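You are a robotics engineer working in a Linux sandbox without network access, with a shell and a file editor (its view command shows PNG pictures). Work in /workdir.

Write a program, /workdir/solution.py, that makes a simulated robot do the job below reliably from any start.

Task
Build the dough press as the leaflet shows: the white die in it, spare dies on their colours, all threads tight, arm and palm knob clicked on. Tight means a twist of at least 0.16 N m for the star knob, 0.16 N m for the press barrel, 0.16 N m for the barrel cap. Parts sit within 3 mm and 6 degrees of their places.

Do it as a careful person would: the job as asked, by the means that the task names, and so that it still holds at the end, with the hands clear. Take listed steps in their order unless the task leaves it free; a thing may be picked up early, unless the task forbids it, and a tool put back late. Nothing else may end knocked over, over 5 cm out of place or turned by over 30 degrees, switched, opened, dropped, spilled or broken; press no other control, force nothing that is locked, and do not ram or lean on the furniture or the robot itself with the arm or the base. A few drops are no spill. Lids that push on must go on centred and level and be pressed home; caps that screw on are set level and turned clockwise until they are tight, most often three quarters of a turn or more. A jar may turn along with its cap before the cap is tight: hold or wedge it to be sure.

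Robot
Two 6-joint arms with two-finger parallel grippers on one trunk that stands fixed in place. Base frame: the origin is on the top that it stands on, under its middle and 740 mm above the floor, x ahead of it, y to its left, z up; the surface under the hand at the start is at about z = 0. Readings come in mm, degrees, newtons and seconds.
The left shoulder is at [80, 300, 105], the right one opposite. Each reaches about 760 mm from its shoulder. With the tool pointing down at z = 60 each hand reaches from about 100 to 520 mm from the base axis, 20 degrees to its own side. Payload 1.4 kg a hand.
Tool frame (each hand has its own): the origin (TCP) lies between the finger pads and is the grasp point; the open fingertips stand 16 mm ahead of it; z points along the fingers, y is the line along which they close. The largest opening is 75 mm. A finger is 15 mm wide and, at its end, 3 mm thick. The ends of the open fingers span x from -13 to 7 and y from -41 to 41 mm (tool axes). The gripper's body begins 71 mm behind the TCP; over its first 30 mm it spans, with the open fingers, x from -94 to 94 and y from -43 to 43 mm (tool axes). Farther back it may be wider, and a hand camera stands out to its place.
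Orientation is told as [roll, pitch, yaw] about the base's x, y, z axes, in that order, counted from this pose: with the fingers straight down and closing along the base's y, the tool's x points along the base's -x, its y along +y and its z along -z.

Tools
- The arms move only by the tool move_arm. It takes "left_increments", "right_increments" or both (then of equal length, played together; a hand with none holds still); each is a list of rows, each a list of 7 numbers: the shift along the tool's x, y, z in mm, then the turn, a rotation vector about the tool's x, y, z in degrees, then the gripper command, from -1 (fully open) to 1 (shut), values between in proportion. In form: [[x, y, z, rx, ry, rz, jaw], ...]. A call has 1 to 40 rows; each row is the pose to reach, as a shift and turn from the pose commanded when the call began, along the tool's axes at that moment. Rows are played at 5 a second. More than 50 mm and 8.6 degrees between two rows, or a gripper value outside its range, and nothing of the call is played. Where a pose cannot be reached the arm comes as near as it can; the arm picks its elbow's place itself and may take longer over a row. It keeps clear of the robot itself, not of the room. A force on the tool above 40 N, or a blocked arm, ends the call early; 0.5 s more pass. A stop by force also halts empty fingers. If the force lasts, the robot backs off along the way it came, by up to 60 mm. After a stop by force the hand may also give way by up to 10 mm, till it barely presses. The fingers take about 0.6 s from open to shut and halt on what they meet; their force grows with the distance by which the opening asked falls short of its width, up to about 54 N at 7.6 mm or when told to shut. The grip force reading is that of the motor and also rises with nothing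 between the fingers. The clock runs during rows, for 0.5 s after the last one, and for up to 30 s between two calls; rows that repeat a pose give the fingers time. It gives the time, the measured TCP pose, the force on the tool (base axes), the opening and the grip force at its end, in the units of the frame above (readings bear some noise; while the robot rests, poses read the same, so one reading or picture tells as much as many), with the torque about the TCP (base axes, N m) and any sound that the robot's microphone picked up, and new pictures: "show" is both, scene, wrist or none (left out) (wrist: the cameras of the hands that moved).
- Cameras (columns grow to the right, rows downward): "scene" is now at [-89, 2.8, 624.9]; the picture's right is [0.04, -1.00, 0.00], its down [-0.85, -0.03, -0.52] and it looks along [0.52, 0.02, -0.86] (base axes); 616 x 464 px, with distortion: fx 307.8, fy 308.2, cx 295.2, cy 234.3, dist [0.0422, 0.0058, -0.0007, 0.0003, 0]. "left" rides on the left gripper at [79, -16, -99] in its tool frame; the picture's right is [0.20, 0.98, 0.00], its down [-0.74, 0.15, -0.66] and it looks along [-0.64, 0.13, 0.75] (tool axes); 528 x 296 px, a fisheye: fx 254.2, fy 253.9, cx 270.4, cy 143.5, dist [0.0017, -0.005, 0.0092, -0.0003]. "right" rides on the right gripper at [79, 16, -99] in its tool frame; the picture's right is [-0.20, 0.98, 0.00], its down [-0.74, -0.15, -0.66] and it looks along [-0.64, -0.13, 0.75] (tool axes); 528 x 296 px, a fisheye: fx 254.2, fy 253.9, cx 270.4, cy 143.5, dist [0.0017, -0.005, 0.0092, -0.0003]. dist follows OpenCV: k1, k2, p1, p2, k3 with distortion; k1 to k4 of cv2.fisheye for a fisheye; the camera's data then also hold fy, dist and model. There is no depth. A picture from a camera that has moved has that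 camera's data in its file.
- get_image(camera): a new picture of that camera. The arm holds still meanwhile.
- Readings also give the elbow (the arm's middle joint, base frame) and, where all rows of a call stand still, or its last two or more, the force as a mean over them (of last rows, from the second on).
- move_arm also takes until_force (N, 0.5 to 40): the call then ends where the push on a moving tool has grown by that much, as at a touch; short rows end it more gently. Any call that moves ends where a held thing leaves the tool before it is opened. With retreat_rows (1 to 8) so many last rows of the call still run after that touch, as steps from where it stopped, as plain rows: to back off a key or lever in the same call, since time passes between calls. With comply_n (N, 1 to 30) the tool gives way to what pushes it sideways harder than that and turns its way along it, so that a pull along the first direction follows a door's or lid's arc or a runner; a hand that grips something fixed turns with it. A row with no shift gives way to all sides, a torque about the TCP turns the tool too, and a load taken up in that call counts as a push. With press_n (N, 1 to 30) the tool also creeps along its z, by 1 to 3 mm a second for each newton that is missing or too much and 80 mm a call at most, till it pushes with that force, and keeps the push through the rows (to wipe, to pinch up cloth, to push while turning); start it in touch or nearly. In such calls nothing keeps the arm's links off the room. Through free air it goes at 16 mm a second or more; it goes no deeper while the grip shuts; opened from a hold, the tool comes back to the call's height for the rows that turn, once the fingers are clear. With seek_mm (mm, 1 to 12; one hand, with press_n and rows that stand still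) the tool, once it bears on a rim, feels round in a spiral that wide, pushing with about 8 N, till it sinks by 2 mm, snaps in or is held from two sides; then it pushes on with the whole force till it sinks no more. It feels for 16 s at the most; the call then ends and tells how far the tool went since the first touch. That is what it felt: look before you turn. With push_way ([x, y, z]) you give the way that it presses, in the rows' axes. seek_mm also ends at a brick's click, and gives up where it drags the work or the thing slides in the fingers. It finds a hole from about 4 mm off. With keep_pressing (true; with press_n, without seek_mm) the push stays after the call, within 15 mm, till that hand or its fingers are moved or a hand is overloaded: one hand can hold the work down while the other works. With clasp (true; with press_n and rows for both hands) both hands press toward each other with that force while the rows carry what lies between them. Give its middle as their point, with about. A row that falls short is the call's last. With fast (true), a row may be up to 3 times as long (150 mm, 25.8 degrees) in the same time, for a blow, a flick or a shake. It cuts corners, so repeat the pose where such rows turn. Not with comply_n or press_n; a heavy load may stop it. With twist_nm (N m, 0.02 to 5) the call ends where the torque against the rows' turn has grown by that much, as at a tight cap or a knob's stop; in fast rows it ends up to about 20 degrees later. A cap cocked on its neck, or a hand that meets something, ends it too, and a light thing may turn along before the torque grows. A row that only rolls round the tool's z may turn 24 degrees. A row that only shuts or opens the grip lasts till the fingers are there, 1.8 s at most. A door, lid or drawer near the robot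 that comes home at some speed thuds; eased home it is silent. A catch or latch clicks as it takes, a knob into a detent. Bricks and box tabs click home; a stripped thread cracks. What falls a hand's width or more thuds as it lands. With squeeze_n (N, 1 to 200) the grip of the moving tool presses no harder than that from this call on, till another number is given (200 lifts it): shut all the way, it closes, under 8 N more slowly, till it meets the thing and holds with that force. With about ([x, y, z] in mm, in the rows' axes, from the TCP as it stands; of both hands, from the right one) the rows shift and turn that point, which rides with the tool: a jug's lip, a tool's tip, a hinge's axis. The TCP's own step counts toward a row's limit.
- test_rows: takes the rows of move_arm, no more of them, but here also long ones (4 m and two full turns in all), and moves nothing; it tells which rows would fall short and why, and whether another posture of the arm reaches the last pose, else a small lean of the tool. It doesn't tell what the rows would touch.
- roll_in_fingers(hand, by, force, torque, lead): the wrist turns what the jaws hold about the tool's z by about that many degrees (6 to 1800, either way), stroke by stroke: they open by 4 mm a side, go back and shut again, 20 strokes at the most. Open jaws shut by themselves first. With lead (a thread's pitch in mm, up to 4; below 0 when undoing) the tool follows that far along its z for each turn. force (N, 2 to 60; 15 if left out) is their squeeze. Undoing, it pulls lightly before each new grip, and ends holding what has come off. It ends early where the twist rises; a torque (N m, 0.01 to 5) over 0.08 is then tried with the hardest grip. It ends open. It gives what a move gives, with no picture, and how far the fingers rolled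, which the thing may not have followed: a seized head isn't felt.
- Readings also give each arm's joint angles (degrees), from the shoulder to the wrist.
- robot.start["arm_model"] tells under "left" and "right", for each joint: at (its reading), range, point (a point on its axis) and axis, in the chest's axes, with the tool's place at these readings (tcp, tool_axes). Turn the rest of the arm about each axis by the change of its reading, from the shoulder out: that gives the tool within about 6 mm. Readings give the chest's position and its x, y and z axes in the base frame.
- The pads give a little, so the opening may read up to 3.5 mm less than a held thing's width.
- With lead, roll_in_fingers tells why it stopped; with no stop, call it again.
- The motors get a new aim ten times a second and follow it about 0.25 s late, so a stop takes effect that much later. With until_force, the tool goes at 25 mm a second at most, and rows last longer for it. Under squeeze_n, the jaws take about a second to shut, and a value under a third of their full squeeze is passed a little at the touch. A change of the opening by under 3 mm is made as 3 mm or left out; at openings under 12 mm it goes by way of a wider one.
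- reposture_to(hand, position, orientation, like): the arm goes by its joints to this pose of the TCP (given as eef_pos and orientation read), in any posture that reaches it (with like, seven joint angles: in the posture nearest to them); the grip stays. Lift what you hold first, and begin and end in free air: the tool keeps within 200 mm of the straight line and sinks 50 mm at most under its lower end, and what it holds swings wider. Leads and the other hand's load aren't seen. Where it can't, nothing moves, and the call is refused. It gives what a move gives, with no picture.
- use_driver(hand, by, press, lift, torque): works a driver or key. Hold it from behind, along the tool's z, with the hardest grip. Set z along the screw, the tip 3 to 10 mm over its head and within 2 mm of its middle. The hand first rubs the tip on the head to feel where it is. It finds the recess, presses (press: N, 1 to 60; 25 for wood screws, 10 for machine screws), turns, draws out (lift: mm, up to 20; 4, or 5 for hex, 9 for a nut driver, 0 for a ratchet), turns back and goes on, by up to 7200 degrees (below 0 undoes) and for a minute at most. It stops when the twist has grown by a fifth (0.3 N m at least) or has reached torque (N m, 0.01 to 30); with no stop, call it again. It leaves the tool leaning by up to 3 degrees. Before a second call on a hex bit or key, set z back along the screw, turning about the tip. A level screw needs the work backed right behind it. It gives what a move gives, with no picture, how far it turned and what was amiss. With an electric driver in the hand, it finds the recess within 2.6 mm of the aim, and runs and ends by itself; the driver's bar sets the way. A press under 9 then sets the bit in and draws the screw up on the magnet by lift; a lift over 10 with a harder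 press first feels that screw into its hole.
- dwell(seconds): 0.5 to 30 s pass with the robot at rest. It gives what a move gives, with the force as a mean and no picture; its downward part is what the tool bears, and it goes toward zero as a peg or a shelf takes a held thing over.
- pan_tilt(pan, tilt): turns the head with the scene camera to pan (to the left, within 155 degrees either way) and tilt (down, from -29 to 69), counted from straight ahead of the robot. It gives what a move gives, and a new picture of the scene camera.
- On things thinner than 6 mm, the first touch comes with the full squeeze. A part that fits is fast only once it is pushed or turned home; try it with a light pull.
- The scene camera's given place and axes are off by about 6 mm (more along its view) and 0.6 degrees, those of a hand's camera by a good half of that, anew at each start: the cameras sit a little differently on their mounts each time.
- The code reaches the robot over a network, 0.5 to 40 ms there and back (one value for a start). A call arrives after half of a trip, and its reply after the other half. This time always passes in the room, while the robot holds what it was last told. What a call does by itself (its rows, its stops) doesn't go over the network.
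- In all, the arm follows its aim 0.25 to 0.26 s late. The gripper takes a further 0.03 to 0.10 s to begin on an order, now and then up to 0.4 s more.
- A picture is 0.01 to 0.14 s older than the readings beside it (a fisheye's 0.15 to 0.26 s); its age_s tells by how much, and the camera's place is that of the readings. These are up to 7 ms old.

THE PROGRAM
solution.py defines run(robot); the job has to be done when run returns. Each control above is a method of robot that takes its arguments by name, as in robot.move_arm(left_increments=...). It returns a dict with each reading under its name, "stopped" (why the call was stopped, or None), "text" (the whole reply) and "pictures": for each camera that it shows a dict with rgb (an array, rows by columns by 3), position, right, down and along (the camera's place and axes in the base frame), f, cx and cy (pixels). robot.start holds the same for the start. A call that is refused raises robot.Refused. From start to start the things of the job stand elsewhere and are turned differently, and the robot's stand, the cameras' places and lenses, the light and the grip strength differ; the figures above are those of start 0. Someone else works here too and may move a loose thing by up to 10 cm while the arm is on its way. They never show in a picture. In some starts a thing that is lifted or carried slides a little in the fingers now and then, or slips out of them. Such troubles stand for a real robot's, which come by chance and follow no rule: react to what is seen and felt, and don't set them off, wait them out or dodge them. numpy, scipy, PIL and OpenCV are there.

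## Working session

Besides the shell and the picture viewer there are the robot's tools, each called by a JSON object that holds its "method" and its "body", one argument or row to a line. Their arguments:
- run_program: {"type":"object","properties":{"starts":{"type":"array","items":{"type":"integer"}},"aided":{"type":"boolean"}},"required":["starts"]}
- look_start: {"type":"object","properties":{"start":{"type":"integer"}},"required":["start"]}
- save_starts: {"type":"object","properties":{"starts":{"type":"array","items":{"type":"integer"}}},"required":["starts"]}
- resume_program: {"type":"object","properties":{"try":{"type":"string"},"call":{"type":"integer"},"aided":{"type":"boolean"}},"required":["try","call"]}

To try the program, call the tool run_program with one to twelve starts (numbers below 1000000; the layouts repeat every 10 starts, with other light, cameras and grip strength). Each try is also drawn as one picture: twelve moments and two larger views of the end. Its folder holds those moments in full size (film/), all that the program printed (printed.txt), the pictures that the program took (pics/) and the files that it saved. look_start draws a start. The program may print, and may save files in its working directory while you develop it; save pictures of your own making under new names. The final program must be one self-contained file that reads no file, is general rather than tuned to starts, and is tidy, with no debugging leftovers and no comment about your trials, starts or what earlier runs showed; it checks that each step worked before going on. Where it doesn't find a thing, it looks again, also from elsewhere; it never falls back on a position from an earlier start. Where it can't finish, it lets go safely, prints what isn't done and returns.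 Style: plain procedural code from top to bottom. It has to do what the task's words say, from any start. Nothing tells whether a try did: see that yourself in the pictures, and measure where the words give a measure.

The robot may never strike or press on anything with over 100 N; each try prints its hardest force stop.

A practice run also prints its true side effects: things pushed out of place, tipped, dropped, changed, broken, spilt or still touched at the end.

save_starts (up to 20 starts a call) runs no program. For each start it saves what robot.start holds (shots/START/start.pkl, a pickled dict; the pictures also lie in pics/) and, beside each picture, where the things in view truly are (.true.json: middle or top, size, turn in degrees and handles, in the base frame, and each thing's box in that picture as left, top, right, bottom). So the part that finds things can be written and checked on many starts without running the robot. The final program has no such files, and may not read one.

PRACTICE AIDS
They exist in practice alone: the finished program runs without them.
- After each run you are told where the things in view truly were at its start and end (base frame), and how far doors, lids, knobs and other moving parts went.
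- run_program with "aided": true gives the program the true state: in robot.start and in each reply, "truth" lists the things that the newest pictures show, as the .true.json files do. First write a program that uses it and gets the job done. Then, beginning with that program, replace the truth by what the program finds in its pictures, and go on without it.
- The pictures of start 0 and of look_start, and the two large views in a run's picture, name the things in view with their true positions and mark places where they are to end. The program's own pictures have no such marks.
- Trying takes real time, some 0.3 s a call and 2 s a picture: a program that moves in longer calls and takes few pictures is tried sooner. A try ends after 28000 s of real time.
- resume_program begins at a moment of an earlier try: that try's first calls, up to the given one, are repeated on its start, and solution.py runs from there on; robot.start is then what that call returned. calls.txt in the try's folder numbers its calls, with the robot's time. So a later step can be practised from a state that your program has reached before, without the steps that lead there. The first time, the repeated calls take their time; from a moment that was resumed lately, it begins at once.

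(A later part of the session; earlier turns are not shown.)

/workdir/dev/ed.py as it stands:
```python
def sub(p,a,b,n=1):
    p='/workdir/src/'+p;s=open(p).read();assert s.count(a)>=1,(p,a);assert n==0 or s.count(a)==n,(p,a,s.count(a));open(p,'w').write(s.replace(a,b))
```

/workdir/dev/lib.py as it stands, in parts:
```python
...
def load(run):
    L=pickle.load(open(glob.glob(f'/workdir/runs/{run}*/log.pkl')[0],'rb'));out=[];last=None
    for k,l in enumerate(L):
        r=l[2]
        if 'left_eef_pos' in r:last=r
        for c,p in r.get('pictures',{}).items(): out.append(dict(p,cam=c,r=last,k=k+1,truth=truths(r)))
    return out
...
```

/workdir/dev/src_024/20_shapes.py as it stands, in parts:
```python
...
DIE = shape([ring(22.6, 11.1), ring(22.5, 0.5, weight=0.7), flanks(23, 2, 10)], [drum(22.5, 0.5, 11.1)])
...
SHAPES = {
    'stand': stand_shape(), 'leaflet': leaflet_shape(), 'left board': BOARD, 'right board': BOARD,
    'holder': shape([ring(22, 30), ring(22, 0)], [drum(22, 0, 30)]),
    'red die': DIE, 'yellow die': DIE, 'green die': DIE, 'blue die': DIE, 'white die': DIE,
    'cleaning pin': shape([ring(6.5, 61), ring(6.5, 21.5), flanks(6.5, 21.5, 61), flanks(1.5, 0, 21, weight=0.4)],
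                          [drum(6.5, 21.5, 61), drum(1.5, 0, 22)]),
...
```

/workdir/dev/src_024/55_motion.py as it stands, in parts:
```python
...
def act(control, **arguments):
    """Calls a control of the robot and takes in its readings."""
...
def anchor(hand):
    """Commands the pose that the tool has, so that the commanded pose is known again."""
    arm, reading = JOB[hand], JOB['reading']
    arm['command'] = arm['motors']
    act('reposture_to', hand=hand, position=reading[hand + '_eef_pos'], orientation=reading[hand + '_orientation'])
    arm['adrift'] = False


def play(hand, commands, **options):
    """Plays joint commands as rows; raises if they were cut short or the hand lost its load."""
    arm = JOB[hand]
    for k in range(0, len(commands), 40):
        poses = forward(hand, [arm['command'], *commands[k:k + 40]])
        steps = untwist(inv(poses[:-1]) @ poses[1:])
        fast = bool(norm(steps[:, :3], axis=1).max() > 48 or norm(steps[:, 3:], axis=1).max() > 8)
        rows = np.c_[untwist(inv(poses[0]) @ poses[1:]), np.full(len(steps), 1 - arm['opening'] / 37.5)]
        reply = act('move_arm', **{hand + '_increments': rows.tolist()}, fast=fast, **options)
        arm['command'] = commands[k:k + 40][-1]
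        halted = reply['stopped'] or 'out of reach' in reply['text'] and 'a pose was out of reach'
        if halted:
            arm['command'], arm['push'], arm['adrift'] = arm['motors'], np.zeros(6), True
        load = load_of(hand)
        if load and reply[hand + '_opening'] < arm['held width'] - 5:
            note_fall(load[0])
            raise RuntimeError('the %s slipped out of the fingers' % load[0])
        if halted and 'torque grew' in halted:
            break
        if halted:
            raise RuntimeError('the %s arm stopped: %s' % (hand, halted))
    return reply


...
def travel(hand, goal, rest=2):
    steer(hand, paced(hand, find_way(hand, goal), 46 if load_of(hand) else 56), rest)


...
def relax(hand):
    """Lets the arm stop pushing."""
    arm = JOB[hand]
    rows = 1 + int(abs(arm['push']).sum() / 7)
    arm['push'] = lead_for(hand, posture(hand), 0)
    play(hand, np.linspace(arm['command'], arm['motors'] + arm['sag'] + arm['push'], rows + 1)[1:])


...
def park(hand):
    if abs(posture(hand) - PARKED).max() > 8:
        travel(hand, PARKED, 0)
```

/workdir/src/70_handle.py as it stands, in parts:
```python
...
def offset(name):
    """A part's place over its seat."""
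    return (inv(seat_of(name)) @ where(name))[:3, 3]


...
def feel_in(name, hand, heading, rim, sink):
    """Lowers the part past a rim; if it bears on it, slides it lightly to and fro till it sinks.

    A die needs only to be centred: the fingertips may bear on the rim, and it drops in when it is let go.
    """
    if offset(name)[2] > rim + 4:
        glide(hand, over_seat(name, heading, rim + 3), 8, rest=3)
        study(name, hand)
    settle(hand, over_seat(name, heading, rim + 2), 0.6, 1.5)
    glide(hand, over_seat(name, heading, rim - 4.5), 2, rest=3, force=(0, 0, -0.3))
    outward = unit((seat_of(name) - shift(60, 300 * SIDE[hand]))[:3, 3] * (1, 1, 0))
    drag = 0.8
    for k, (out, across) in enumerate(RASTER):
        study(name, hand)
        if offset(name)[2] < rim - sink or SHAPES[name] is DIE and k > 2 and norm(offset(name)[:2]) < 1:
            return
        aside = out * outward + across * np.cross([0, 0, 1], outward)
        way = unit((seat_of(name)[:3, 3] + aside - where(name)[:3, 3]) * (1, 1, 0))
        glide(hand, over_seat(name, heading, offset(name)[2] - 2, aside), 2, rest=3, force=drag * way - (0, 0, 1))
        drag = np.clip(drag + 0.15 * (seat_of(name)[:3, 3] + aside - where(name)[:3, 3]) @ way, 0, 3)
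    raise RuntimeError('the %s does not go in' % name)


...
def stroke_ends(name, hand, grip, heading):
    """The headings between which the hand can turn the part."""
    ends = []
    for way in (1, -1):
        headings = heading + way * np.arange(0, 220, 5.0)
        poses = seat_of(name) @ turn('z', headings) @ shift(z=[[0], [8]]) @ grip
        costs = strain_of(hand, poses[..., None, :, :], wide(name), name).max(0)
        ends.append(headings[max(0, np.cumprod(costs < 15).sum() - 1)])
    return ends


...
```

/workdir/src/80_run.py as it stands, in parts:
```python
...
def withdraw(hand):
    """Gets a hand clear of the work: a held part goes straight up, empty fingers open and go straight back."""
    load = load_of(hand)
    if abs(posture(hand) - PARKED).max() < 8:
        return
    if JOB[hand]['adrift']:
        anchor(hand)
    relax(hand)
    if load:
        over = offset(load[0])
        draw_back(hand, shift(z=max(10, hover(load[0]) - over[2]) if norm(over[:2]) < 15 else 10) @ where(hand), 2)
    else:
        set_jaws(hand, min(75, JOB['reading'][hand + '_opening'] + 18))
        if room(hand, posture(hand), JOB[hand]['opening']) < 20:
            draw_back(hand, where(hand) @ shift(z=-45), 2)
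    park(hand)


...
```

{"method": "run_program", "body": {
  "starts": [0],
  "aided": true
}}

```text
start 0: the program ran to its end; ended at 27 s after 50 calls; force stops 0; side effects: none; picture: runs/029_start0/film.png
truly, at the start (base frame, mm): dough press stand middle [238.0, 96.0, 60.0], turned -88.0 degrees; green press die middle [331.0, 491.0, 14.0], turned -66.0 degrees; white press die middle [462.0, 448.0, 6.0], turned -173.0 degrees; red press die middle [363.0, 167.0, 6.0], turned -2.0 degrees; blue press die middle [377.0, 312.0, 14.0], turned 180.0 degrees; yellow press die middle [260.0, 379.0, 14.0], turned -180.0 degrees; steel drip cup middle [180.0, 439.0, 25.0], turned -180.0 degrees; cleaning pin middle [183.0, 297.0, 39.0], turned -180.0 degrees; press plunger middle [151.0, -258.0, 66.0], turned -74.0 degrees; press arm middle [333.0, -152.0, 18.0], turned -86.0 degrees; star knob middle [426.0, -310.0, 10.0], turned 154.0 degrees; press barrel middle [245.0, -115.0, 51.0], turned -176.0 degrees; barrel cap middle [194.0, -407.0, 8.0], turned 175.0 degrees; palm knob middle [170.0, -137.0, 25.0], turned -160.0 degrees; die board middle [260.0, 379.0, 15.0], turned -90.0 degrees; dough press leaflet middle [530.0, 125.0, 133.0], turned -90.0 degrees
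truly, at the end (base frame, mm): dough press stand middle [238.0, 96.0, 60.0], turned -88.0 degrees; green press die middle [331.0, 491.0, 14.0], turned -66.0 degrees; white press die middle [462.0, 448.0, 6.0], turned -173.0 degrees; red press die middle [363.0, 167.0, 6.0], turned -2.0 degrees; blue press die middle [377.0, 312.0, 14.0], turned 180.0 degrees; yellow press die middle [260.0, 379.0, 14.0], turned -180.0 degrees; steel drip cup middle [180.0, 439.0, 25.0], turned -180.0 degrees; cleaning pin middle [183.0, 297.0, 39.0], turned -180.0 degrees; press plunger middle [151.0, -258.0, 66.0], turned -74.0 degrees; press arm middle [333.0, -152.0, 18.0], turned -86.0 degrees; star knob middle [426.0, -310.0, 10.0], turned 154.0 degrees; press barrel middle [245.0, -115.0, 51.0], turned -176.0 degrees; barrel cap middle [194.0, -407.0, 8.0], turned 175.0 degrees; palm knob middle [170.0, -137.0, 25.0], turned -160.0 degrees; die board middle [260.0, 379.0, 15.0], turned -90.0 degrees; dough press leaflet middle [530.0, 125.0, 133.0], turned -90.0 degrees
start ['short by 542.0 mm and 0.0 degrees; n', 'short by 865.0 mm and 0.0 degrees; n', 'short by 471.0 mm and 0.0 degrees; n'] [398.1, 293.4, 118.0] [-0.7, 0.1, 0.1]
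left moved ['short by 591.0 mm and 0.0 degrees; n', 'short by 899.0 mm and 0.0 degrees; n', 'short by 660.0 mm and 0.0 degrees; n'] [382.7, 322.2, 151.3] [-0.8, 1.1, -6.9]
right moved ['short by 591.0 mm and 0.0 degrees; n', 'short by 899.0 mm and 0.0 degrees; n', 'short by 660.0 mm and 0.0 degrees; n'] [382.8, 322.2, 151.5] [-0.8, 1.0, -6.9]
None
right twist stop ['short by 591.0 mm and 0.0 degrees; n', 'short by 899.0 mm and 0.0 degrees; n', 'short by 660.0 mm and 0.0 degrees; n'] [382.9, 322.4, 151.9] [-0.8, 0.9, -6.9]
left moved ['short by 551.0 mm and 0.0 degrees; n', 'short by 872.0 mm and 0.0 degrees; n', 'short by 511.0 mm and 0.0 degrees; n'] [389.9, 305.8, 132.2] [-0.7, 0.1, -2.3]
stopped in row 14 (right hand): the force on the tool changed by as much as was asked; the commanded pose now lies on the row's line, as far along as the tool got
right force stop ['short by 551.0 mm and 0.0 degrees; n', 'short by 875.0 mm and 0.0 degrees; n', 'short by 521.0 mm and 0.0 degrees; n'] [389.4, 306.0, 132.0] [-0.7, 0.2, -2.3]
left moved ['short by 598.0 mm and 0.0 degrees; n', 'short by 902.0 mm and 0.0 degrees; n', 'short by 680.0 mm and 0.0 degrees; n'] [381.3, 323.7, 149.7] [-0.9, 1.3, -7.0]
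right repostured ['short by 598.0 mm and 0.0 degrees; n', 'short by 902.0 mm and 0.0 degrees; n', 'short by 680.0 mm and 0.0 degrees; n'] [381.4, 323.9, 150.0] [-0.9, 1.3, -7.0]
head ['short by 598.0 mm and 0.0 degrees; n', 'short by 902.0 mm and 0.0 degrees; n', 'short by 680.0 mm and 0.0 degrees; n'] [381.5, 324.0, 150.1] [-0.8, 1.2, -6.9]
None s far as the arm can: row 3 (row 3: joint 4 at its end (1 is at the shoulder); short by 8.0 mm and 0.0 degrees)
right joints allow a turn about the tool's z of: [80.0, 0.0]
chest position: [0.1, -0.1, 104.9]
chest axes: [[1.0, 0.0, 0.0], [0.0, 1.0, 0.0], [0.0, 0.0, 1.0]]
head pan, tilt: [10.0, 50.1]
right out of reach ['short by 598.0 mm and 0.0 degrees; n', 'short by 902.0 mm and 0.0 degrees; n', 'short by 680.0 mm and 0.0 degrees; n'] [381.6, 324.1, 150.4] [-0.8, 1.1, -6.9]
```

```bash
cd /workdir; awk -F'[][ ]' '$2>=628 && $2<=662' runs/028_start265/log.txt | grep -v "spot\|agree" | cut -c1-230; sed -n 1,75p src/60_plan.py
```

```text
[628 969s]    move l 13 {'fast': True} [259.  155.1 151.8] e [ 34.  -3. 101.  75.  88.   2.] F [4.1, -3.8, 3.2] [0.01, -0.11, -0.03] op 33.9 
[628 969s] >> watch right . . left camera
[629 973s]    move r 15 {'fast': True} [232.8 -19.2 156.5] e [ 33. -14. 131.  12.  33.   7.] F [0.2, -1.7, 2.8] [-0.09, 0.01, -0.06] op 74.9 
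[629 973s] << watch right . . left camera True
[631 973s]   == STUDY star knob [-2.1 -8.7 22. ] tilt [0.7 2.4] sd [0.42, 0.34, 0.36] star knob c=[260.0, 154.0, 139.0] yaw -18.0 tilt 2 (call 631)
[631 973s] << line_up star knob left 250.0
[631 973s] >> feel_in star knob left 250.0 13 2
[632 976s]    move l 7 {'fast': False} [256.6 157.2 137.6] e [ 34.  -4. 105.  72.  88.   3.] F [3.0, -3.6, 3.7] [0.03, 0.03, -0.06] op 33.9 
[632 976s]       want [ 0.  0. 16.] got [ -5.4 -10.5   7.7] tilt [1.1 2.6] f 0 lead [-1.6 -0.6 -0.7 -1.3  2.3 -1.2]
[634 976s]   == STUDY star knob [ -5.6 -11.1   7.6] tilt [1. 3.] sd [0.35, 0.31, 0.31] star knob c=[257.0, 157.0, 125.0] yaw -18.0 tilt 2 (call 634)
[635 979s]    move l 4 {'fast': False} [256.4 156.6 137.7] e [ 34.  -4. 105.  72.  89.   4.] F [0.8, 0.9, -1.4] [-0.08, 0.07, -0.06] op 33.9 
[635 979s]       want [ 0.  0. 15.] got [ -5.1 -10.8   7.9] tilt [1.5 2.4] f 0 lead [-1.  -0.9 -2.1 -2.5  2.4 -1.5]
[636 980s]    move l 4 {'fast': False} [257.5 158.  138.2] e [ 34.  -4. 105.  72.  89.   3.] F [-3.5, 1.3, -5.8] [-0.11, 0.0, 0.04] op 33.9 
[636 980s]       want [ 0.  0. 15.] got [-6.5 -9.5  8.5] tilt [1.5 2.2] f 0 lead [-1.4 -1.  -3.4 -2.7  2.4 -2.1]
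[637 982s]    move l 10 {'fast': False} [257.7 159.  136.8] e [ 34.  -5. 106.  71.  89.   3.] F [1.6, -2.1, 7.0] [0.01, 0.04, 0.07] op 33.9 
[637 982s]       want [-0.   0.   8.5] got [-7.3 -8.9  7. ] tilt [1.1 1.2] f [ 0.   0.  -0.3] lead [-1.4 -0.  -0.3 -2.8  2.2 -2.1]
[639 982s]   == STUDY star knob [-7.2 -9.4  7.1] tilt [1.  1.4] sd [0.33, 0.28, 0.29] star knob c=[258.0, 159.0, 124.0] yaw -18.0 tilt 1 (call 639)
[639 982s] << feel_in star knob left 250.0 13 2 
[640 985s]    move l 3 {'fast': False} [257.  159.4 136.7] e [ 34.  -6. 107.  70.  89.   3.] F [1.0, -2.3, 11.4] [-0.07, -0.03, 0.02] op 33.9 
[641 986s]    move l 4 {'fast': False} [256.8 159.6 136.6] e [ 34.  -6. 107.  70.  89.   3.] F [1.4, -3.1, 13.9] [-0.07, -0.15, 0.06] op 33.9 
[643 986s]   == STUDY star knob [-7.4 -9.5  6.9] tilt [0.2 0.6] sd [0.32, 0.27, 0.28] star knob c=[258.0, 159.0, 124.0] yaw -18.0 tilt 1 (call 643)
[644 990s]    move r 12 {'fast': True} [ 346.2 -295.4  523.7] e [  0. -36.  94.  14.  87.  -2.] F [0.2, 1.6, -4.5] [0.04, -0.08, 0.06] op 74.9 
[645 992s]    move l 1 {'fast': False, 'squeeze_n': 22} [256.9 159.5 136.7] e [ 34.  -6. 107.  69.  89.   3.] F [-1.0, 0.1, 12.1] [-0.11, -0.16, 0.03] op 34.2 
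[646 996s]    move l 18 {'fast': False, 'twist_nm': 0.3} [275.9 160.6 137.1] e [  34.   -3.  104.   83.   79. -106.] F [-2.5, 3.8, 3.1] [-0.15, 0.04, 0.03] op 34.2 
[646 996s]       swing -110 short 0.9 [11.3 -0.5  7.5] h 6.6 tq [-0.15, 0.04, 0.03] grip 22.1 
[647 996s]    move l 1 {'fast': False, 'squeeze_n': 200} [272.8 155.3 133.1] e [  34.   -2.  104.   83.   77. -107.] F [0.0, 0.6, 1.1] [0.05, -0.05, 0.02] op 56.3 heard: thud
[648 1000s]    move l 16 {'fast': True} [261.3 151.5 127.7] e [ 31.  -2. 105.  83.  97. 104.] F [-3.8, 3.9, -2.8] [0.02, -0.06, -0.08] op 56.3 
[649 1002s]    move l 4 {'fast': False} [263.5 150.  133.7] e [ 31.  -2. 104.  84.  97. 104.] F [-1.5, 0.5, -3.5] [-0.07, 0.0, -0.03] op 56.3 
[650 1003s]    move l 3 {'fast': False} [266.4 150.1 134.3] e [ 31.  -2. 104.  83.  98. 104.] F [-0.7, -0.9, -2.6] [-0.02, 0.07, 0.01] op 56.3 
[651 1004s]    move l 1 {'fast': False} [262.  151.5 130.1] e [ 31.  -2. 105.  83.  97. 104.] F [1.4, -1.7, 2.2] [0.1, 0.02, 0.0] op 56.3 
[652 1007s]    move l 1 {'fast': False, 'squeeze_n': 22} [266.6 148.9 129.7] e [ 31.  -2. 105.  82.  98. 105.] F [0.7, 0.1, 2.8] [0.02, -0.11, 0.08] op 7.0 
[652 1007s] TROUBLE ('star knob',) missed the star knob
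[652 1007s] g('<<',name,*w,show(r));return r
[652 1007s] real 3004 s, sim 1007 s, cpu 274 s
# ---------------------------------------------------------------- choosing grips
# A grip is the tool's pose in the part's frame. Round parts may be taken from any side and set down in any turn.

def grips(heights, depth, tilts, width, headings=(0,), x=0.0, seating=0.0):
    """Grips whose pads meet the part at these heights, so far ahead of the TCP, with the tool tilted about its closing line."""
    return [{'pose': shift(x, 0, height) @ turn('z', heading) @ turn('y', -tilt) @ DOWN @ shift(z=-depth), 'depth': depth,
             'width': width, 'cost': (tilt / 25) ** 2, 'seating': seating}
            for height, tilt, heading in itertools.product(heights, tilts, headings)]


BARRED = 1000.0
ARM_RING = 90.0
MILD = (-40, -30, -20, -10, 0, 10, 20, 30, 40)
STEEP = MILD + (-75, -62, -50, 50, 62, 75)
ACROSS_AXIS = (-88, -75, -68, -62, -55, 55, 62, 68, 75, 88)
FROM_BELOW = (-135, -120, -105, 105, 120, 135)
GRIPS = {**dict.fromkeys([*POCKETS, 'white die'], grips([9], 12.5, MILD, 46) + grips([10], 11.5, MILD, 46, seating=2)),
         'cleaning pin': grips([48], 5, STEEP, 13) + grips([48], 13, ACROSS_AXIS, 13, seating=2)
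         + grips([40], 13, FROM_BELOW, 13, seating=BARRED),
         'drip cup': grips([22], 5, STEEP, 52),
         'press arm': grips([8], 11.5, MILD, 31.6, (0, 180))
         + grips([8], 11.5, MILD[::2], 66, np.add.outer((0, 180), (-50, -25, 0, 25, 50)).ravel(), ARM_RING, BARRED),
         'star knob': grips([14], 9.5, STEEP, 36),
         'barrel': grips([45, 60], 2, STEEP + (88,), 53) + grips([35], 2, FROM_BELOW, 53, seating=BARRED),
         'plunger': grips([88], 4, STEEP, 9.8) + grips([68], 4, (-10, -5, 0, 5, 10), 9.8, seating=BARRED)
         + grips([88], 11, ACROSS_AXIS, 9.8, seating=2) + grips([5], 6, FROM_BELOW, 46, seating=BARRED),
         'barrel cap': grips([10, 12], 10, STEEP, 60), 'palm knob': grips([23.5], 8, STEEP, 40)}

# Each part: what it goes on, its place there, the rims on its way (their height above that place, and how far the part
# must sink past them to count as in), and how it is made fast.
STEPS = {**{name: ('stand', shift(x, POCKET_ROW, POCKET_FLOOR), [(4, 1.3)], 'laid') for name, x in POCKETS.items()},
         'cleaning pin': ('stand', shift(*PIN_BLOCK, 17.5), [(20.5, 2.5)], 'laid'),
         'drip cup': ('stand', shift(*PRESS_AXIS, POCKET_FLOOR), [(4, 1.8)], 'laid'),
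         'press arm': ('stand', shift(*POST, 95), [(25, 2.5), (10.3, 2.5)], 'clicked'),
         'star knob': ('stand', shift(*POST, 107), [(13, 2)], 'screwed'),
         'white die': ('press arm', shift(ARM_RING, 0, 14.8), [(4.9, 1.5)], 'laid'),
         'barrel': ('press arm', shift(ARM_RING, 0, 12.4), [(14.4, 2.5), (7.3, 0.8)], 'screwed'),
         'plunger': ('barrel', shift(z=14.4), [(70.6, 2.5)], 'laid'),
         'barrel cap': ('barrel', shift(z=73), [(45, 2.5), (12, 2)], 'screwed'),
         'palm knob': ('plunger', shift(z=101), [(14, 2)], 'clicked')}


def column(name, key):
    return np.array([grip[key] for grip in GRIPS[name]])


def turns_of(name, step):
    """The turns about its axis that make no difference to a part."""
    return np.zeros(1) if name == 'press arm' else np.arange(0, 360.0, step)


def hover(name):
    """The height over its seat at which a part is clear of all rims; the cap's hole lies deep in its skirt."""
    return STEPS[name][2][0][0] + (26 if name == 'barrel cap' else 14)


def wide(name):
    return min(75, column(name, 'width').max() + 20)


def backed_off(name, grip):
    """The grip drawn back along the fingers till their tips are clear of the part; the plunger's rod may stay between them."""
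    points = apply(inv(grip), SHAPES[name]['edges'][::5, :3])
    ahead = np.where(abs(points[..., 0] + 10) < 45, points[..., 2], np.inf).min(-1)
    return grip @ shift(z=np.maximum(ahead - TIP - 16, -40 if name == 'plunger' else -np.inf))


def whim(shape):
    """Random costs that grow with each failed try, so that the next one is made differently."""
    return np.random.default_rng(JOB['tries']).uniform(0, 3 * JOB['tries'], shape)


def strain_of(hand, poses, opening, *skip):
    """What it costs to pass through tool poses, the first of them at the work; rows are choices.
```

```bash
cd /workdir; sed -n 75,195p src/60_plan.py; sed -n 60,131p src/10_geometry.py; cat src/50_room.py
```

```text
    A hand that holds its part already may go a little nearer to the limits.
    """
    q = joints_for(hand, poses)
    spare, leeway = slack(hand, q).min(-1), 4 if load_of(hand) else 2
    costs = np.full(spare.shape, BARRED)
    able = spare > -leeway
    if able.any():
        q, spare = q[able], spare[able]
        gap = room(hand, q, opening, skip=skip, finger_worth=5, others=[PARKED]).min(-1)
        costs[able] = (BARRED * (gap < 4 - 3 * leeway) + (np.maximum(22 - gap, 0) / 7) ** 2
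                       + (np.maximum(10 - spare, 0) / 5) ** 2 + 6 * np.maximum(-spare, 0)
                       + (q[:, 0, 5] / 90) ** 2 + ((q[:, 0, 4] - 90) / 45) ** 2 + (np.maximum(60 - q[:, 0, 2], 0) / 25) ** 2)
    return costs


def handling_costs(hand, name, pose, grip, rise, sunk=0.0):
    """The cost of taking or leaving a part at these poses with these grips."""
    at = shift(z=sunk) @ pose @ grip
    away = shift(z=sunk) @ pose @ backed_off(name, grip)
    return strain_of(hand, np.stack([at, (at + away) / 2, away, shift(z=rise) @ at], -3), wide(name), name)


def cloth_risk(name, tool):
    """How much nearer than 16 mm the napkin is to the fingertips or to what lies between them."""
    tips = np.array([(x, y * wide(name) / 2, TIP) for x in (-6, 6) for y in (-1, -0.7, 0, 0.7, 1)])
    return np.maximum(16 - napkin_gap(apply(tool, tips)).min(-1), 0)


def taking_costs(hand, name, pose):
    """For each grip and each side of the part."""
    grip = turn('z', turns_of(name, 15)) @ column(name, 'pose')[:, None]
    return handling_costs(hand, name, pose, grip, 30) + column(name, 'cost')[:, None] + cloth_risk(name, pose @ grip)


def seat_of(name):
    parent, seat = STEPS[name][:2]
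    return where(parent) @ seat


def seating_costs(hand, name, grip):
    """For each of these grips and each turn of the part on its seat.

    An arm is less steady when it reaches far, and a thread needs room to be turned clockwise.
    """
    fastening = STEPS[name][3]
    seats = seat_of(name) @ turn('z', turns_of(name, 10))
    costs = handling_costs(hand, name, seats, grip[:, None], hover(name), 2.5 if fastening == 'laid' else 0.5)
    costs += (max(norm(seats[0, :2, 3] - (60, 300 * SIDE[hand])) - 400, 0) / 30) ** 2
    if fastening == 'screwed':
        turning = strain_of(hand, (seats @ grip[:, None])[:, :, None], wide(name), name)
        stroke = np.cumprod([np.roll(turning, k, 1) < 12 for k in range(1, 10)], 0).sum(0)
        costs = costs + 0.5 * (9 - stroke) + BARRED * (stroke < 4)
    return costs


def free_places(name, lying=False):
    """Level places where a part can stand or lie for a while, the roomiest first."""
    x, y = np.mgrid[40:570:6.0, -350:510:6.0]
    height, edge = support(x, y)
    points = np.stack([x, y, height + 6], -1)
    gaps = np.min([clearance(points, [name]), distance(TRUNK['solids'], points) - 30, napkin_gap(points) - 20,
                   norm(points - middle_of('holder'), axis=-1) - 22, np.where(edge < 7, 0, FAR)], 0)
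    middles = np.mgrid[15:len(x) - 15:2, 15:len(x.T) - 15:2].reshape(2, -1)
    places, rests = [], resting_poses(name, lying)[::2]
    for rest in rests[(lean(rests) > 80) == lying]:
        footprint = apply(rest, edge_points(SHAPES[name], shift(100, 0, -3000) @ rest))[:, :2]
        least = gaps[tuple(middles[:, :, None] + np.unique(np.round(footprint / 6).astype(int), axis=0).T[:, None])].min(1)
        merit = np.where(least > 16, least - 0.05 * abs(y[tuple(middles)] - where('stand')[1, 3] + 100), -BARRED)
        for _ in range(4 if lying else 14):
            if merit.max() > -BARRED:
                i, j = middles[:, merit.argmax()]
                merit[norm(middles.T - (i, j), axis=1) < 9] = -BARRED
                places.append(shift(x[i, j], y[i, j], height[i, j]) @ rest)
    return places


def body_cost(hand, name, grip):
    """What it costs if the robot would stop short of a grip, or of places 4 or 9 mm beside it, to keep clear of itself."""
    park(other_hand(hand))
    arm, at = JOB[hand], where(name) @ grip
    beside = shift(*np.r_[dots(4, 0, count=4), dots(9, 0, count=4)].T) @ at
    q = joints_for(hand, np.array([where(name) @ backed_off(name, grip), at, shift(z=30) @ at, *beside]))
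    q = q - bend_terms(hand, q[1], 0) @ arm['bends']
    poses = forward(hand, np.r_[np.linspace(arm['command'], PARKED, 10)[:-1], np.linspace(PARKED, q[0], 14)[:-1], q])
    rows = np.c_[untwist(inv(poses[0]) @ poses[1:]), np.full(len(poses) - 1, 1 - wide(name) / 37.5)]
    barred = re.search(r"row (\d+): the arm would meet the robot's body", act('test_rows', **{hand + '_increments': rows.tolist()})['text'])
    return (12, 40, BARRED)[min(2, (len(rows) - int(barred[1])) // 4)] if barred else 0


def plan(name):
    """The hand and grip with which to take a part, and the place to set it down if it has to be taken anew (else None)."""
    pose, sides = where(name), turns_of(name, 15)
    taking = {hand: taking_costs(hand, name, pose) + whim((len(GRIPS[name]), 1)) + whim(len(sides)) for hand in SIDE}
    seating = {hand: seating_costs(hand, name, column(name, 'pose')).min(1) + column(name, 'cost') + column(name, 'seating')
               for hand in SIDE}
    choices = [(taking[hand] + seating[hand][:, None], hand, None) for hand in SIDE]
    for lying, fair in [(False, 10)] * (name != 'cleaning pin') + [(True, BARRED)]:
        for place in free_places(name, lying) if min(costs.min() for costs, _, _ in choices) > fair else []:
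            there = {hand: taking_costs(hand, name, place).min(1) for hand in SIDE}
            onward = min((there[hand] + seating[hand]).min() for hand in SIDE)
            detour = 8 + 0.005 * norm((place - pose)[:2, 3])
            choices += [(taking[hand] + there[hand][:, None] + onward + detour, hand, place) for hand in SIDE]
    tested = set()
    while len(tested) < 60:
        costs, hand, place = min(choices, key=lambda choice: choice[0].min())
        if costs.min() >= BARRED:
            break
        style, side = np.unravel_index(costs.argmin(), costs.shape)
        grip = {**GRIPS[name][style], 'pose': turn('z', sides[side]) @ GRIPS[name][style]['pose']}
        extra = 0 if (hand, style, side) in tested else body_cost(hand, name, grip['pose'])
        if not extra:
            return hand, grip, place
        tested.add((hand, style, side))
        for costs, other, _ in choices:
            costs[style, side] += extra * (other == hand)
    JOB['fallen'].add(name)
    lose(name)
    raise RuntimeError('found no grip for the %s' % name)



def adjoint(T):
    """Carries a small twist in the frame T over to the frame that T is given in."""
    A = np.zeros((6, 6))
    A[:3, :3] = A[3:, 3:] = T[:3, :3]
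    A[:3, 3:] = np.radians(np.cross(T[:3, 3], T[:3, :3].T).T)
    return A


def spread(mm, degrees):
    return np.diag(np.r_[np.broadcast_to(mm, 3), np.broadcast_to(degrees, 3)] ** 2.0)


def lean(T):
    """The angle between a pose's z axis and the vertical."""
    return angle(np.hypot(T[..., 0, 2], T[..., 1, 2]), T[..., 2, 2])


DOWN = np.diag([-1.0, 1.0, -1.0, 1.0])


# ---------------------------------------------------------------- arm kinematics

SIDE = {'left': 1.0, 'right': -1.0}
SHOULDER, UPPER_ARM, FOREARM, FOREARM_RISE, WRIST, PALM, FINGER_OFFSET = 20.0, 264.0, 245.0, 60.0, 74.0, 166.1, 44.3
LOWEST = np.array([-95.0, -60.0, 26.0, -80.0, 15.0, -112.0])
HIGHEST = np.array([125.0, 105.0, 165.0, 83.0, 165.0, 112.0])


def link_frames(hand, q):
    """The frames of the six joints and of the tool."""
    s, q = SIDE[hand], np.asarray(q, float)
    steps = (shift(60, 300 * s, 105) @ turn('z', -s * q[..., 0]), shift(SHOULDER) @ turn('y', q[..., 1]),
             shift(z=UPPER_ARM) @ turn('y', q[..., 2]), shift(-FOREARM_RISE, 0, FOREARM) @ turn('y', q[..., 3]),
             shift(z=WRIST) @ turn('x', s * (90 - q[..., 4])), turn('z', -s * q[..., 5]), shift(FINGER_OFFSET, 0, PALM))
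    return list(itertools.accumulate(steps, np.matmul))


def forward(hand, q):
    return link_frames(hand, q)[-1]


def inverse(hand, T):
    """Joint angles for tool poses; the elbow comes out straight where a pose is too far."""
    s = SIDE[hand]
    T = shift(-60, -300 * s, -105) @ T @ shift(-FINGER_OFFSET, 0, -PALM)
    swing = angle(T[..., 1, 3], T[..., 0, 3])
    T = shift(-SHOULDER) @ turn('z', -swing) @ T
    pitch = angle(T[..., 0, 2], T[..., 2, 2]) % 360
    aside = -np.degrees(np.arcsin(np.clip(T[..., 1, 2], -1, 1)))
    rest = turn('x', -aside) @ turn('y', -pitch) @ T
    x = T[..., 0, 3] - WRIST * np.sin(np.radians(pitch))
    z = T[..., 2, 3] - WRIST * np.cos(np.radians(pitch))
    length = np.hypot(FOREARM, FOREARM_RISE)
    bend = np.arccos(np.clip((x * x + z * z - UPPER_ARM ** 2 - length ** 2) / (2 * UPPER_ARM * length), -1, 1))
    upper = angle(x, z) - angle(length * np.sin(bend), UPPER_ARM + length * np.cos(bend))
    elbow = np.degrees(bend) + angle(FOREARM_RISE, FOREARM)
    return np.stack([-s * swing, upper, elbow, pitch - upper - elbow, 90 - s * aside,
                     -s * angle(rest[..., 1, 0], rest[..., 0, 0])], -1)


def joint_twists(hand, q):
    """The tool's twist in the base frame per degree of each joint, and each joint's lever to the hand's weight."""
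    frames = link_frames(hand, q)
    s = SIDE[hand]
    axes = np.array([F[:3, k] * sign for F, k, sign in zip(frames, (2, 1, 1, 1, 0, 2), (-s, 1, 1, 1, -s, -s))])
    points = np.array([F[:3, 3] for F in frames[:6]])
    weight = apply(frames[-1], np.array([[-20.0, 0, -85]]))
    levers = (axes * np.cross(weight - points, [0, 0, -0.001])).sum(1)
    return np.c_[np.radians(np.cross(points, axes)), axes].T, levers


# ---------------------------------------------------------------- room for the arms

LINK_BALLS = {1: [(0, 0, z, 42) for z in (0, 55, 110, 165, 215, 264)],
              2: [(-60, 0, z, 40) for z in (30, 85, 140, 195, 245)] + [(-42, 0, 0, 48)],
              3: [(0, 0, 37, 40), (0, 0, 74, 40), (-38, 0, 40, 34), (-60, 0, 72, 42)]}
HAND_BALLS = [(-44, 0, -135, 36), (-44, 0, -105, 36), (-78, 0, -100, 20)]
HAND_BALLS += [(x, y, -82, 20) for x in (-78, -44, -10) for y in (-27, 0, 27)]
CAMERA_BALLS = [(79, -16, -101, 21), (45, -12, -116, 13), (15, -6, -130, 13)]
TIP = 17.0
FINGER_BALLS = [(4.7, 1.4, TIP - 2, 2), (-4.3, 1.4, TIP - 2, 2), (4, 2.2, 3, 3), (-11, 2, 3, 3), (3, 3.2, -10, 4.5),
                (-21, 2.5, -10, 4.5), (0, 7, -28, 8), (-17, 7, -28, 8), (-34, 6, -28, 8), (-5, 14, -54, 16), (-30, 14, -54, 16),
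                (-55, 11, -50, 14), (-79, 13, -62, 17)]
POLE = [drum(50, 0, 50), drum(36, 0, 105, -12), hull([(x - z * 0.267, y, z) for x, y in corners(24, 24) for z in (0, 700)])]
PLATES = {hand: [prism(corners(36, 100, 60, 300 * s), 0, 6)] for hand, s in SIDE.items()}
BASES = {hand: [drum(42, 0, 105, 60, 300 * s)] for hand, s in SIDE.items()}
TRUNK = {'solids': sum([*BASES.values(), *PLATES.values()], POLE), 'middle': np.zeros(3), 'size': 1000}
SHUNNED = [drum(48, 0, 80)] + [hull([(x, y, z) for x, y in corners(30, 115, 60, 300 * s) for z in (0, 35)]
                                    + [*ring(56, 88, 60, 300 * s)[::10, :3]]) for s in SIDE.values()]
LINKS = sum(map(len, LINK_BALLS.values()))
BULK = LINKS + len(HAND_BALLS) + len(CAMERA_BALLS)
FAR = 60.0
PARKED = np.array([0, -35, 95, 15, 90, 0.0])


def other_hand(hand):
    return 'left' if hand == 'right' else 'right'


def arm_balls(hand, q, opening, load=None):
    """Balls that cover an arm: their centres and radii. Those of the links come first, those of fingers and load last."""
    frames = link_frames(hand, inverse(hand, where(hand + ' foot') @ forward(hand, q)))
    fingers = np.array(FINGER_BALLS) + (0, opening / 2, 0, 0)
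    tool = [HAND_BALLS, np.array(CAMERA_BALLS) * (1, SIDE[hand], 1, 1), fingers, fingers * (1, -1, 1, 1)]
    if load:
        points = edge_points(SHAPES[load[0]], shift(300, 0, 300))
        points = apply(load[1], points[::max(1, len(points) // 40)])
        tool.append(np.c_[points, np.zeros(len(points))])
    groups = {k: np.array(balls, float) for k, balls in {**LINK_BALLS, 6: np.vstack(tool)}.items()}
    return (np.concatenate([apply(frames[k], balls[:, :3]) for k, balls in groups.items()], -2),
            np.concatenate([balls[:, 3] for balls in groups.values()]))


def load_of(hand):
    return next(((name, JOB['things'][name]['pose']) for name in known_things() if JOB['things'][name]['on'] == hand), None)


def room(hand, q, opening, load=None, skip=(), finger_worth=1.0, others=None):
    """The least gap between an arm at these true joint angles and all else; gaps at fingertips and load may count for more.

    The other arm counts, with a margin, in the given postures or else in its present one. The zones round the robot's
    feet, which it may refuse to enter, count as a narrow gap.
    """
    centres, radii = arm_balls(hand, q, opening, load)
    other = other_hand(hand)
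    gaps = np.minimum(centres[..., 2], distance(POLE + PLATES[hand] + PLATES[other] + BASES[other], centres))
    gaps[..., 2:] = np.minimum(gaps[..., 2:], (JOB['walls'] - centres[..., 2:, :2]).min(-1))
    own = norm(centres[..., LINKS:, None, :] - centres[..., None, :4, :], axis=-1).min(-1) - radii[0]
    wary = np.maximum(np.minimum(own - 10, distance(SHUNNED, centres[..., LINKS:, :])), radii[LINKS:] + 1)
    gaps[..., LINKS:] = np.min([gaps[..., LINKS:], own, wary, distance(BASES[hand], centres[..., LINKS:, :])], 0)
    for name in known_things():
        if name not in skip and JOB['things'][name]['on'] != hand:
            form, T = SHAPES[name], where(name)
            near = norm(centres - apply(T, form['middle'][None]), axis=-1) < form['size'] + radii + FAR
            gaps[near] = np.minimum(gaps[near], distance(form['solids'], apply(inv(T), centres[near])))
    theirs, sizes = arm_balls(other, others or [posture(other)], JOB[other]['opening'])
    margins = np.where(np.arange(len(sizes)) < 4, 22, 32)
    for centre, radius in zip(theirs[:, sizes > 7].reshape(-1, 3), np.tile((sizes + margins)[sizes > 7], len(theirs))):
        if abs(centre[1] - np.clip(centre[1], centres[..., 1].min(), centres[..., 1].max())) < 170:
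            gaps = np.minimum(gaps, norm(centres - centre, axis=-1) - radius)
    gaps = gaps - radii
    gaps[..., radii < 9] *= finger_worth
    return np.minimum(gaps[..., 1:].min(-1), FAR)


def joints_for(hand, T):
    """The true joint angles that put the tool at a pose."""
    return inverse(hand, inv(where(hand + ' foot')) @ T @ inv(JOB['things'][hand]['pose']))


def slack(hand, q):
    """How far, in degrees, the motors are from their limits and the wrist from the first axis."""
    motors = q - (posture(hand) - JOB[hand]['motors'])
    pitches = np.radians(np.cumsum(motors[..., 1:4], -1))
    out = SHOULDER + (np.sin(pitches) * (UPPER_ARM, FOREARM, WRIST)).sum(-1) - FOREARM_RISE * np.cos(pitches[..., 1])
    return np.minimum(np.minimum(motors - LOWEST, HIGHEST - motors).min(-1), (out - 105) / 3)


def find_way(hand, goal):
    """A smooth way in joint space that keeps clear of things, bent at random till it does."""
    start, load = posture(hand), load_of(hand)
    opening = JOB['reading'][hand + '_opening'] if load else JOB[hand]['opening']
    along = np.linspace(0, 1, int(np.clip(abs(goal - start).max() / 2.5, 8, 36)))[:, None]
    straight = start + along * (goal - start)
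    bows = np.sin(np.pi * along * (1, 2, 3)) / (1, 2, 3)
    ends = room(hand, straight[[0, -1]], opening, load)
    strayed = np.minimum(along, 1 - along)[:, 0] * len(along) * 4
    wanted = np.minimum(32, np.where(along[:, 0] < 0.5, ends[0], ends[1]) + strayed)
    least = min(0, *slack(hand, straight[[0, -1]]))
    random = np.random.default_rng(len(along) + int(JOB['reading']['time']))
    best = np.zeros((3, 6))
    for k, scatter in enumerate((0, 6, 12, 20, 10, 5, 3) + (30, 15, 8, 4) * 4):
        tries = best + scatter * random.normal(size=(70 if k else 1, 3, 6)) * random.uniform(0.2, 1, (70 if k else 1, 1, 1))
        tries[0] = best
        ways = straight + bows @ tries
        gaps = room(hand, ways, opening, load)
        lack = np.maximum(wanted - gaps, 0) + 8 * np.maximum(least - slack(hand, ways), 0)
        costs = (lack ** 2).mean(1) + 0.2 * lack.max(1) ** 2 + 0.25 * norm(np.diff(ways, axis=1), axis=2).sum(1)
        i = costs.argmin()
        best = tries[i]
        fair = (gaps[i] >= np.minimum(wanted - 3, 10)).all() and slack(hand, ways[i]).min() > least - 2
        if lack[i].max() < 4 and k in (0, 4, 5) or fair and k >= 6:
            return ways[i]
    raise RuntimeError('found no clear way for the %s arm' % hand)
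```

```bash
cd /workdir/dev; python3 - <<'EOF'
from ed import sub
sub('../src/55_motion.py', """        if halted:
            arm['command'], arm['push'], arm['adrift'] = arm['motors'], np.zeros(6), True
""", """        for each in SIDE if reply['stopped'] else [hand] * bool(halted):
            JOB[each].update(command=JOB[each]['motors'], push=np.zeros(6), adrift=True)
""")
sub('../src/55_motion.py', '''    """Plays joint commands as rows; raises if they were cut short or the hand lost its load."""''',
 '''    """Plays joint commands as rows; raises if they were cut short or the hand lost its load. A stop halts both arms."""''')
sub('../src/55_motion.py', '''    """Commands the pose that the tool has, so that the commanded pose is known again."""
    arm, reading = JOB[hand], JOB['reading']
    arm['command'] = arm['motors']
    act('reposture_to', hand=hand, position=reading[hand + '_eef_pos'], orientation=reading[hand + '_orientation'])
    arm['adrift'] = False
''', '''    """Where the commanded pose is in doubt, commands the pose that the tool has."""
    arm, reading = JOB[hand], JOB['reading']
    if arm['adrift']:
        arm['command'] = arm['motors']
        act('reposture_to', hand=hand, position=reading[hand + '_eef_pos'], orientation=reading[hand + '_orientation'])
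        arm['adrift'] = False
''')
sub('../src/55_motion.py', """    arm = JOB[hand]
    if arm['adrift']:
        anchor(hand)
""", """    anchor(hand)
    arm = JOB[hand]
""")
sub('../src/55_motion.py', '''    """Lets the arm stop pushing."""
''', '''    """Lets the arm stop pushing."""
    anchor(hand)
''')
sub('../src/55_motion.py', """    if JOB[hand]['adrift']:
        anchor(hand)
    JOB[hand]['opening']""", """    anchor(hand)
    JOB[hand]['opening']""")
sub('../src/55_motion.py', """        travel(hand, PARKED, 0)
""", """        travel(hand, PARKED, 0)
        JOB[hand]['adrift'] = True
""")
sub('../src/80_run.py', """    if JOB[hand]['adrift']:
        anchor(hand)
""", "")
sub('../src/70_handle.py', """        if offset(name)[2] < rim - sink or SHAPES[name] is DIE and k > 2 and norm(offset(name)[:2]) < 1:
            return
""", """        sunk, astray = offset(name)[2] < rim - sink, norm(offset(name)[:2])
        if sunk and astray > 6:
            break
        if sunk or SHAPES[name] is DIE and k > 2 and astray < 1:
            return
""")
sub('../src/70_handle.py', '''    """The headings between which the hand can turn the part."""''', '''    """The headings between which the hand can turn the part, with a little left over for tightening it."""''')
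sub('../src/70_handle.py', "    return ends\n", "    return ends[0], ends[1] + 5\n")
EOF
grep -n "adrift" ../src/*.py; python3 v.py 263:277,291; grep -n "star knob" ../src/20_shapes.py
```

```text
../src/40_belief.py:158:                     'rows': new_rows(np.diag(BEND_DOUBT ** 2)), 'opening': 75.0, 'adrift': True, 'push': np.zeros(6)}
../src/55_motion.py:22:    if arm['adrift']:
../src/55_motion.py:25:        arm['adrift'] = False
../src/55_motion.py:40:            JOB[each].update(command=JOB[each]['motors'], push=np.zeros(6), adrift=True)
../src/55_motion.py:144:        JOB[hand]['adrift'] = True
146:    'star knob': shape([outline(STAR, 19), outline(STAR, 5, 0.7), ring(3.9, 19), ring(10.5, 0), flanks(10.5, 0, 5)]
```

View /tmp/a.png

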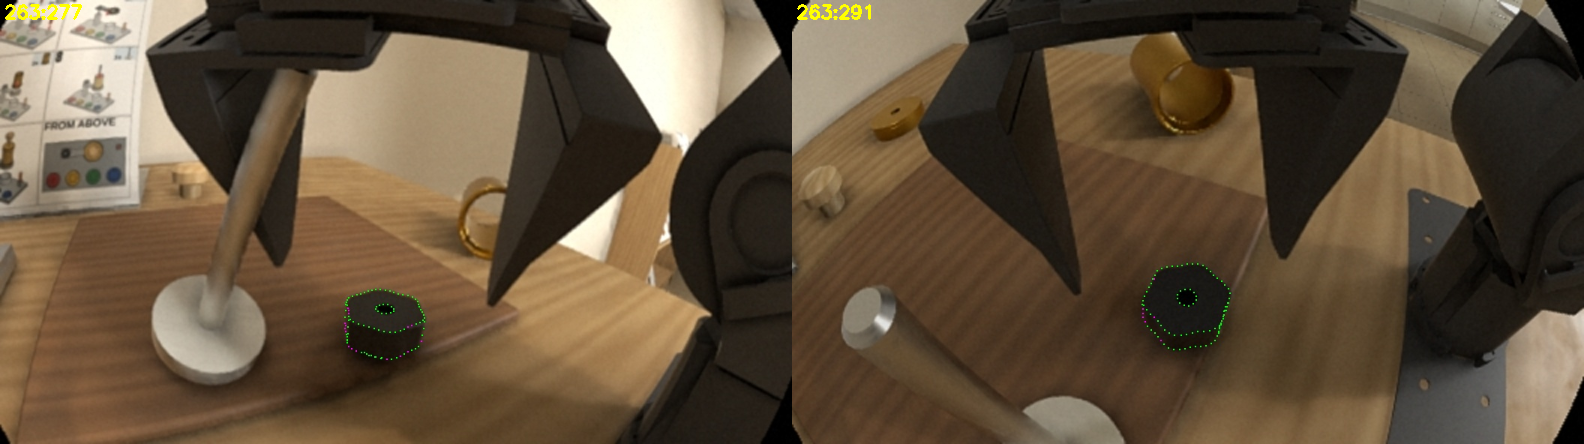

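```bash
cd /workdir/dev; python3 build.py f1.py; export OMP_NUM_THREADS=1; (python3 sim.py 5 > /tmp/s5.txt 2>&1 &  python3 sim.py 6 > /tmp/s6.txt 2>&1; wait); tail -n 12 /tmp/s5.txt /tmp/s6.txt | cut -c1-200; sed -n 1,40p r15.py; sed -n 225,290p ../src/47_find.py
```

```text
2161 lines
==> /tmp/s5.txt <==
the dough press is built
[613] real 98 s, sim 836 s, cpu 97 s
{}

==> /tmp/s6.txt <==
the dough press is built
[601] real 100 s, sim 846 s, cpu 98 s
{}
# napkin charts before grasps near the napkin
from r8 import *
import re as _re
ims=[]
for d in sorted(glob.glob('/workdir/runs/02[2-9]_start*')):
    L=open(d+'/log.txt').read();s=int(d.split('start')[1])
    for m in _re.finditer(r'\[(\d+) \d+s\] << look_closely ([a-z ]+) False\n(?:(?!look_closely|fold_nap).*\n){0,40}?\[\d+ \d+s\] >> grasp .*\n(?:.*move.*\n)+\[(\d+) \d+s\] spot',L):
        n,name,g=int(m[1]),m[2],int(m[3])
        pic,T=loadv(s,g);h=pic['camera'].split()[0];c=middle_of(name)
        if napkin_gap(c)>70: continue
        tool=where(h);k=(c[2]+3-tool[2,3])/tool[2,2];tool=tool@shift(z=k-TIP+8)
        old=JOB['napkin'];r0=cloth_risk(name,tool)
        p1,_=loadv(s,n);chart_napkin(p1);r1=cloth_risk(name,tool);new=JOB['napkin']
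        out=[]
        for p,nn,charts in((p1,n,(old,new)),(pic,g,None)):
            if charts is None:
                loadv(s,g);JOB['napkin']=new;chart_napkin(pic);r2=cloth_risk(name,tool);charts=(new,JOB['napkin'])
            eye=inv(where(p['camera']));im=cv2.resize(np.ascontiguousarray(p['rgb'][...,::-1]),None,fx=3,fy=3,interpolation=cv2.INTER_CUBIC);im=(255*(im/255.)**.7).astype(np.uint8)
            for C,col,r in zip(charts,((255,0,0),(0,0,255)),(2,1)):
                for u in project(p,apply(eye,np.c_[C,np.full(len(C),6)])): cv2.circle(im,tuple(np.clip(u*3+1,-9999,9999).astype(int)),r,col,-1)
            for u in project(p,apply(eye@tool,np.array([(x,y*wide(name)/2,TIP) for x in(-6,6) for y in(-1,1)]))): cv2.circle(im,tuple((u*3+1).astype(int)),4,(0,255,255),-1)
            u=project(p,apply(eye,c[None]))[0]*3;im=cv2.resize(cv2.getRectSubPix(im,(480,480),tuple(map(float,u))),(260,260),interpolation=cv2.INTER_AREA)[::-1,::-1].copy();out.append(im)
        cv2.putText(out[0],'%d:%d %.0f %.0f %.0f'%(s,n,r0,r1,r2),(3,15),0,.55,(255,255,255),2);ims+=out;print(s,n,g,name,r0,r1,r2)
while len(ims)%6: ims.append(ims[0]*0)
cv2.imwrite('/tmp/a.png',np.vstack([np.hstack(ims[k:k+6]) for k in range(0,len(ims),6)]))
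                place = places[i, :3, 3] + (0, 0, 4)
                merit = (seen['match'] * np.sqrt(max(inner - 0.7 * outer, 0)) * (seen['amount'] / whole) ** 0.3
                         / (1 + (norm(place[:2] - expected(name)) / 520) ** 4) * (0.8 if place[2] > PLATE_TOP else 1)
                         * 0.7 ** sum(norm(mark(guess, name) - other) < 20 for other in JOB['not at'].get(name, [])))
                found.append({**seen, 'name': name, 'guess': guess, 'place': place, 'merit': merit, 'under': under})
    believe(name, NOWHERE, spread(0, 0))
    return found


def scan(picture, names):
    """Looks for those of the things that are lost all over a picture; the best sightings take their places first."""
    names = [name for name in names if lost(name)]
    tinted = {down: tints_of(picture, ['stand'] * down) for down in set(map(fallen, names))}
    found = [seen for name in names for seen in sightings(name, picture, *tinted[fallen(name)])]
    for seen in sorted((seen for seen in found if seen['merit'] > 0.44), key=lambda seen: -seen['merit']):
        name, eye = seen['name'], where(picture['camera'])
        gaps = clearance(np.r_[[seen['place']], apply(eye @ seen['pose'], SHAPES[name]['edges'][::4, :3])], seen['under'])
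        if lost(name) and (name in FIXTURES or gaps[0] > 12 and gaps.min() > -7):
            if name in FIXTURES or name == 'cleaning pin' and not lean(seen['guess']):
                believe(name, seen['guess'], resting_doubt(name, seen['guess']) + spread((50, 50, 0), (0, 0, 10)))
            else:
                believe(name, *come_to_rest(name, eye @ seen['pose'], eye[:3, 3]))
                doubt(name, spread(1, 8) * (norm(seen['pose'][:3, 3]) < 350))
            learn_fit(name, picture['camera'], seen, 1 if name in FIXTURES else 2)
    if lost('holder') and not lost('cleaning pin'):
        believe('holder', shift(*middle_of('cleaning pin')[:2]), spread(0, 0))


def chart_walls(picture):
    """Notes where the table ends at the walls."""
    tints, (points, free) = tints_of(picture)[0], ground(picture)
    wood = np.maximum(likeness(tints, 'wood'), likeness(tints, 'dark wood'))[1::3, 1::3]
    for k, middle in enumerate((-280, 340)):
        strip = free & (abs(points[..., 1 - k] - middle) < 110) & (points[..., k] > 420)
        order = np.argsort(points[strip][:, k])
        if len(order) > 40:
            JOB['walls'][k] = points[strip][order[np.cumsum(wood[strip][order] - 0.5).argmax()], k]


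def chart_napkin(picture):
    """Adds what a picture shows of the checked napkin to the places that it is known to cover."""
    tints, unknown = tints_of(picture)
    x, y = np.mgrid[TABLE[0, 0]:JOB['walls'][0]:4, TABLE[0, 1]:JOB['walls'][1]:4]
    places = np.stack([x, y, 0 * x + 6], -1)
    at = project(picture, apply(inv(where(picture['camera'])), places)).astype(np.float32)
    cloth = cv2.remap(cv2.blur(likeness(tints, 'napkin') * unknown, (3, 3)), at, None, cv2.INTER_LINEAR) > 0.5
    cloth |= napkin_gap(places) < 2.5
    cloth = cv2.morphologyEx(cloth.astype(np.uint8), cv2.MORPH_OPEN, np.ones((3, 3)))
    cloth = cv2.morphologyEx(cloth, cv2.MORPH_CLOSE, cv2.getStructuringElement(cv2.MORPH_ELLIPSE, (11, 11)))
    labels = cv2.connectedComponents(cloth)[1]
    areas = np.bincount(labels.ravel(), cloth.ravel())
    if areas.max() > 150:
        JOB['napkin'] = places[labels == areas.argmax(), :2]


def napkin_share(name, picture):
    """How much of a part's top has the napkin's colour."""
    points = apply(relative(name, picture['camera'])[0], np.vstack([dots(r, 2 * SHAPES[name]['middle'][2], count=r) for r in (6, 12, 18)]))
    cloth = likeness(tints_of(picture)[0], 'napkin').astype(np.float32)
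    return (cv2.remap(cloth, project(picture, points)[None].astype(np.float32), None, cv2.INTER_LINEAR) > 0.6).mean()


def napkin_gap(points):
    return cKDTree(JOB['napkin']).query(points[..., :2])[0]
```

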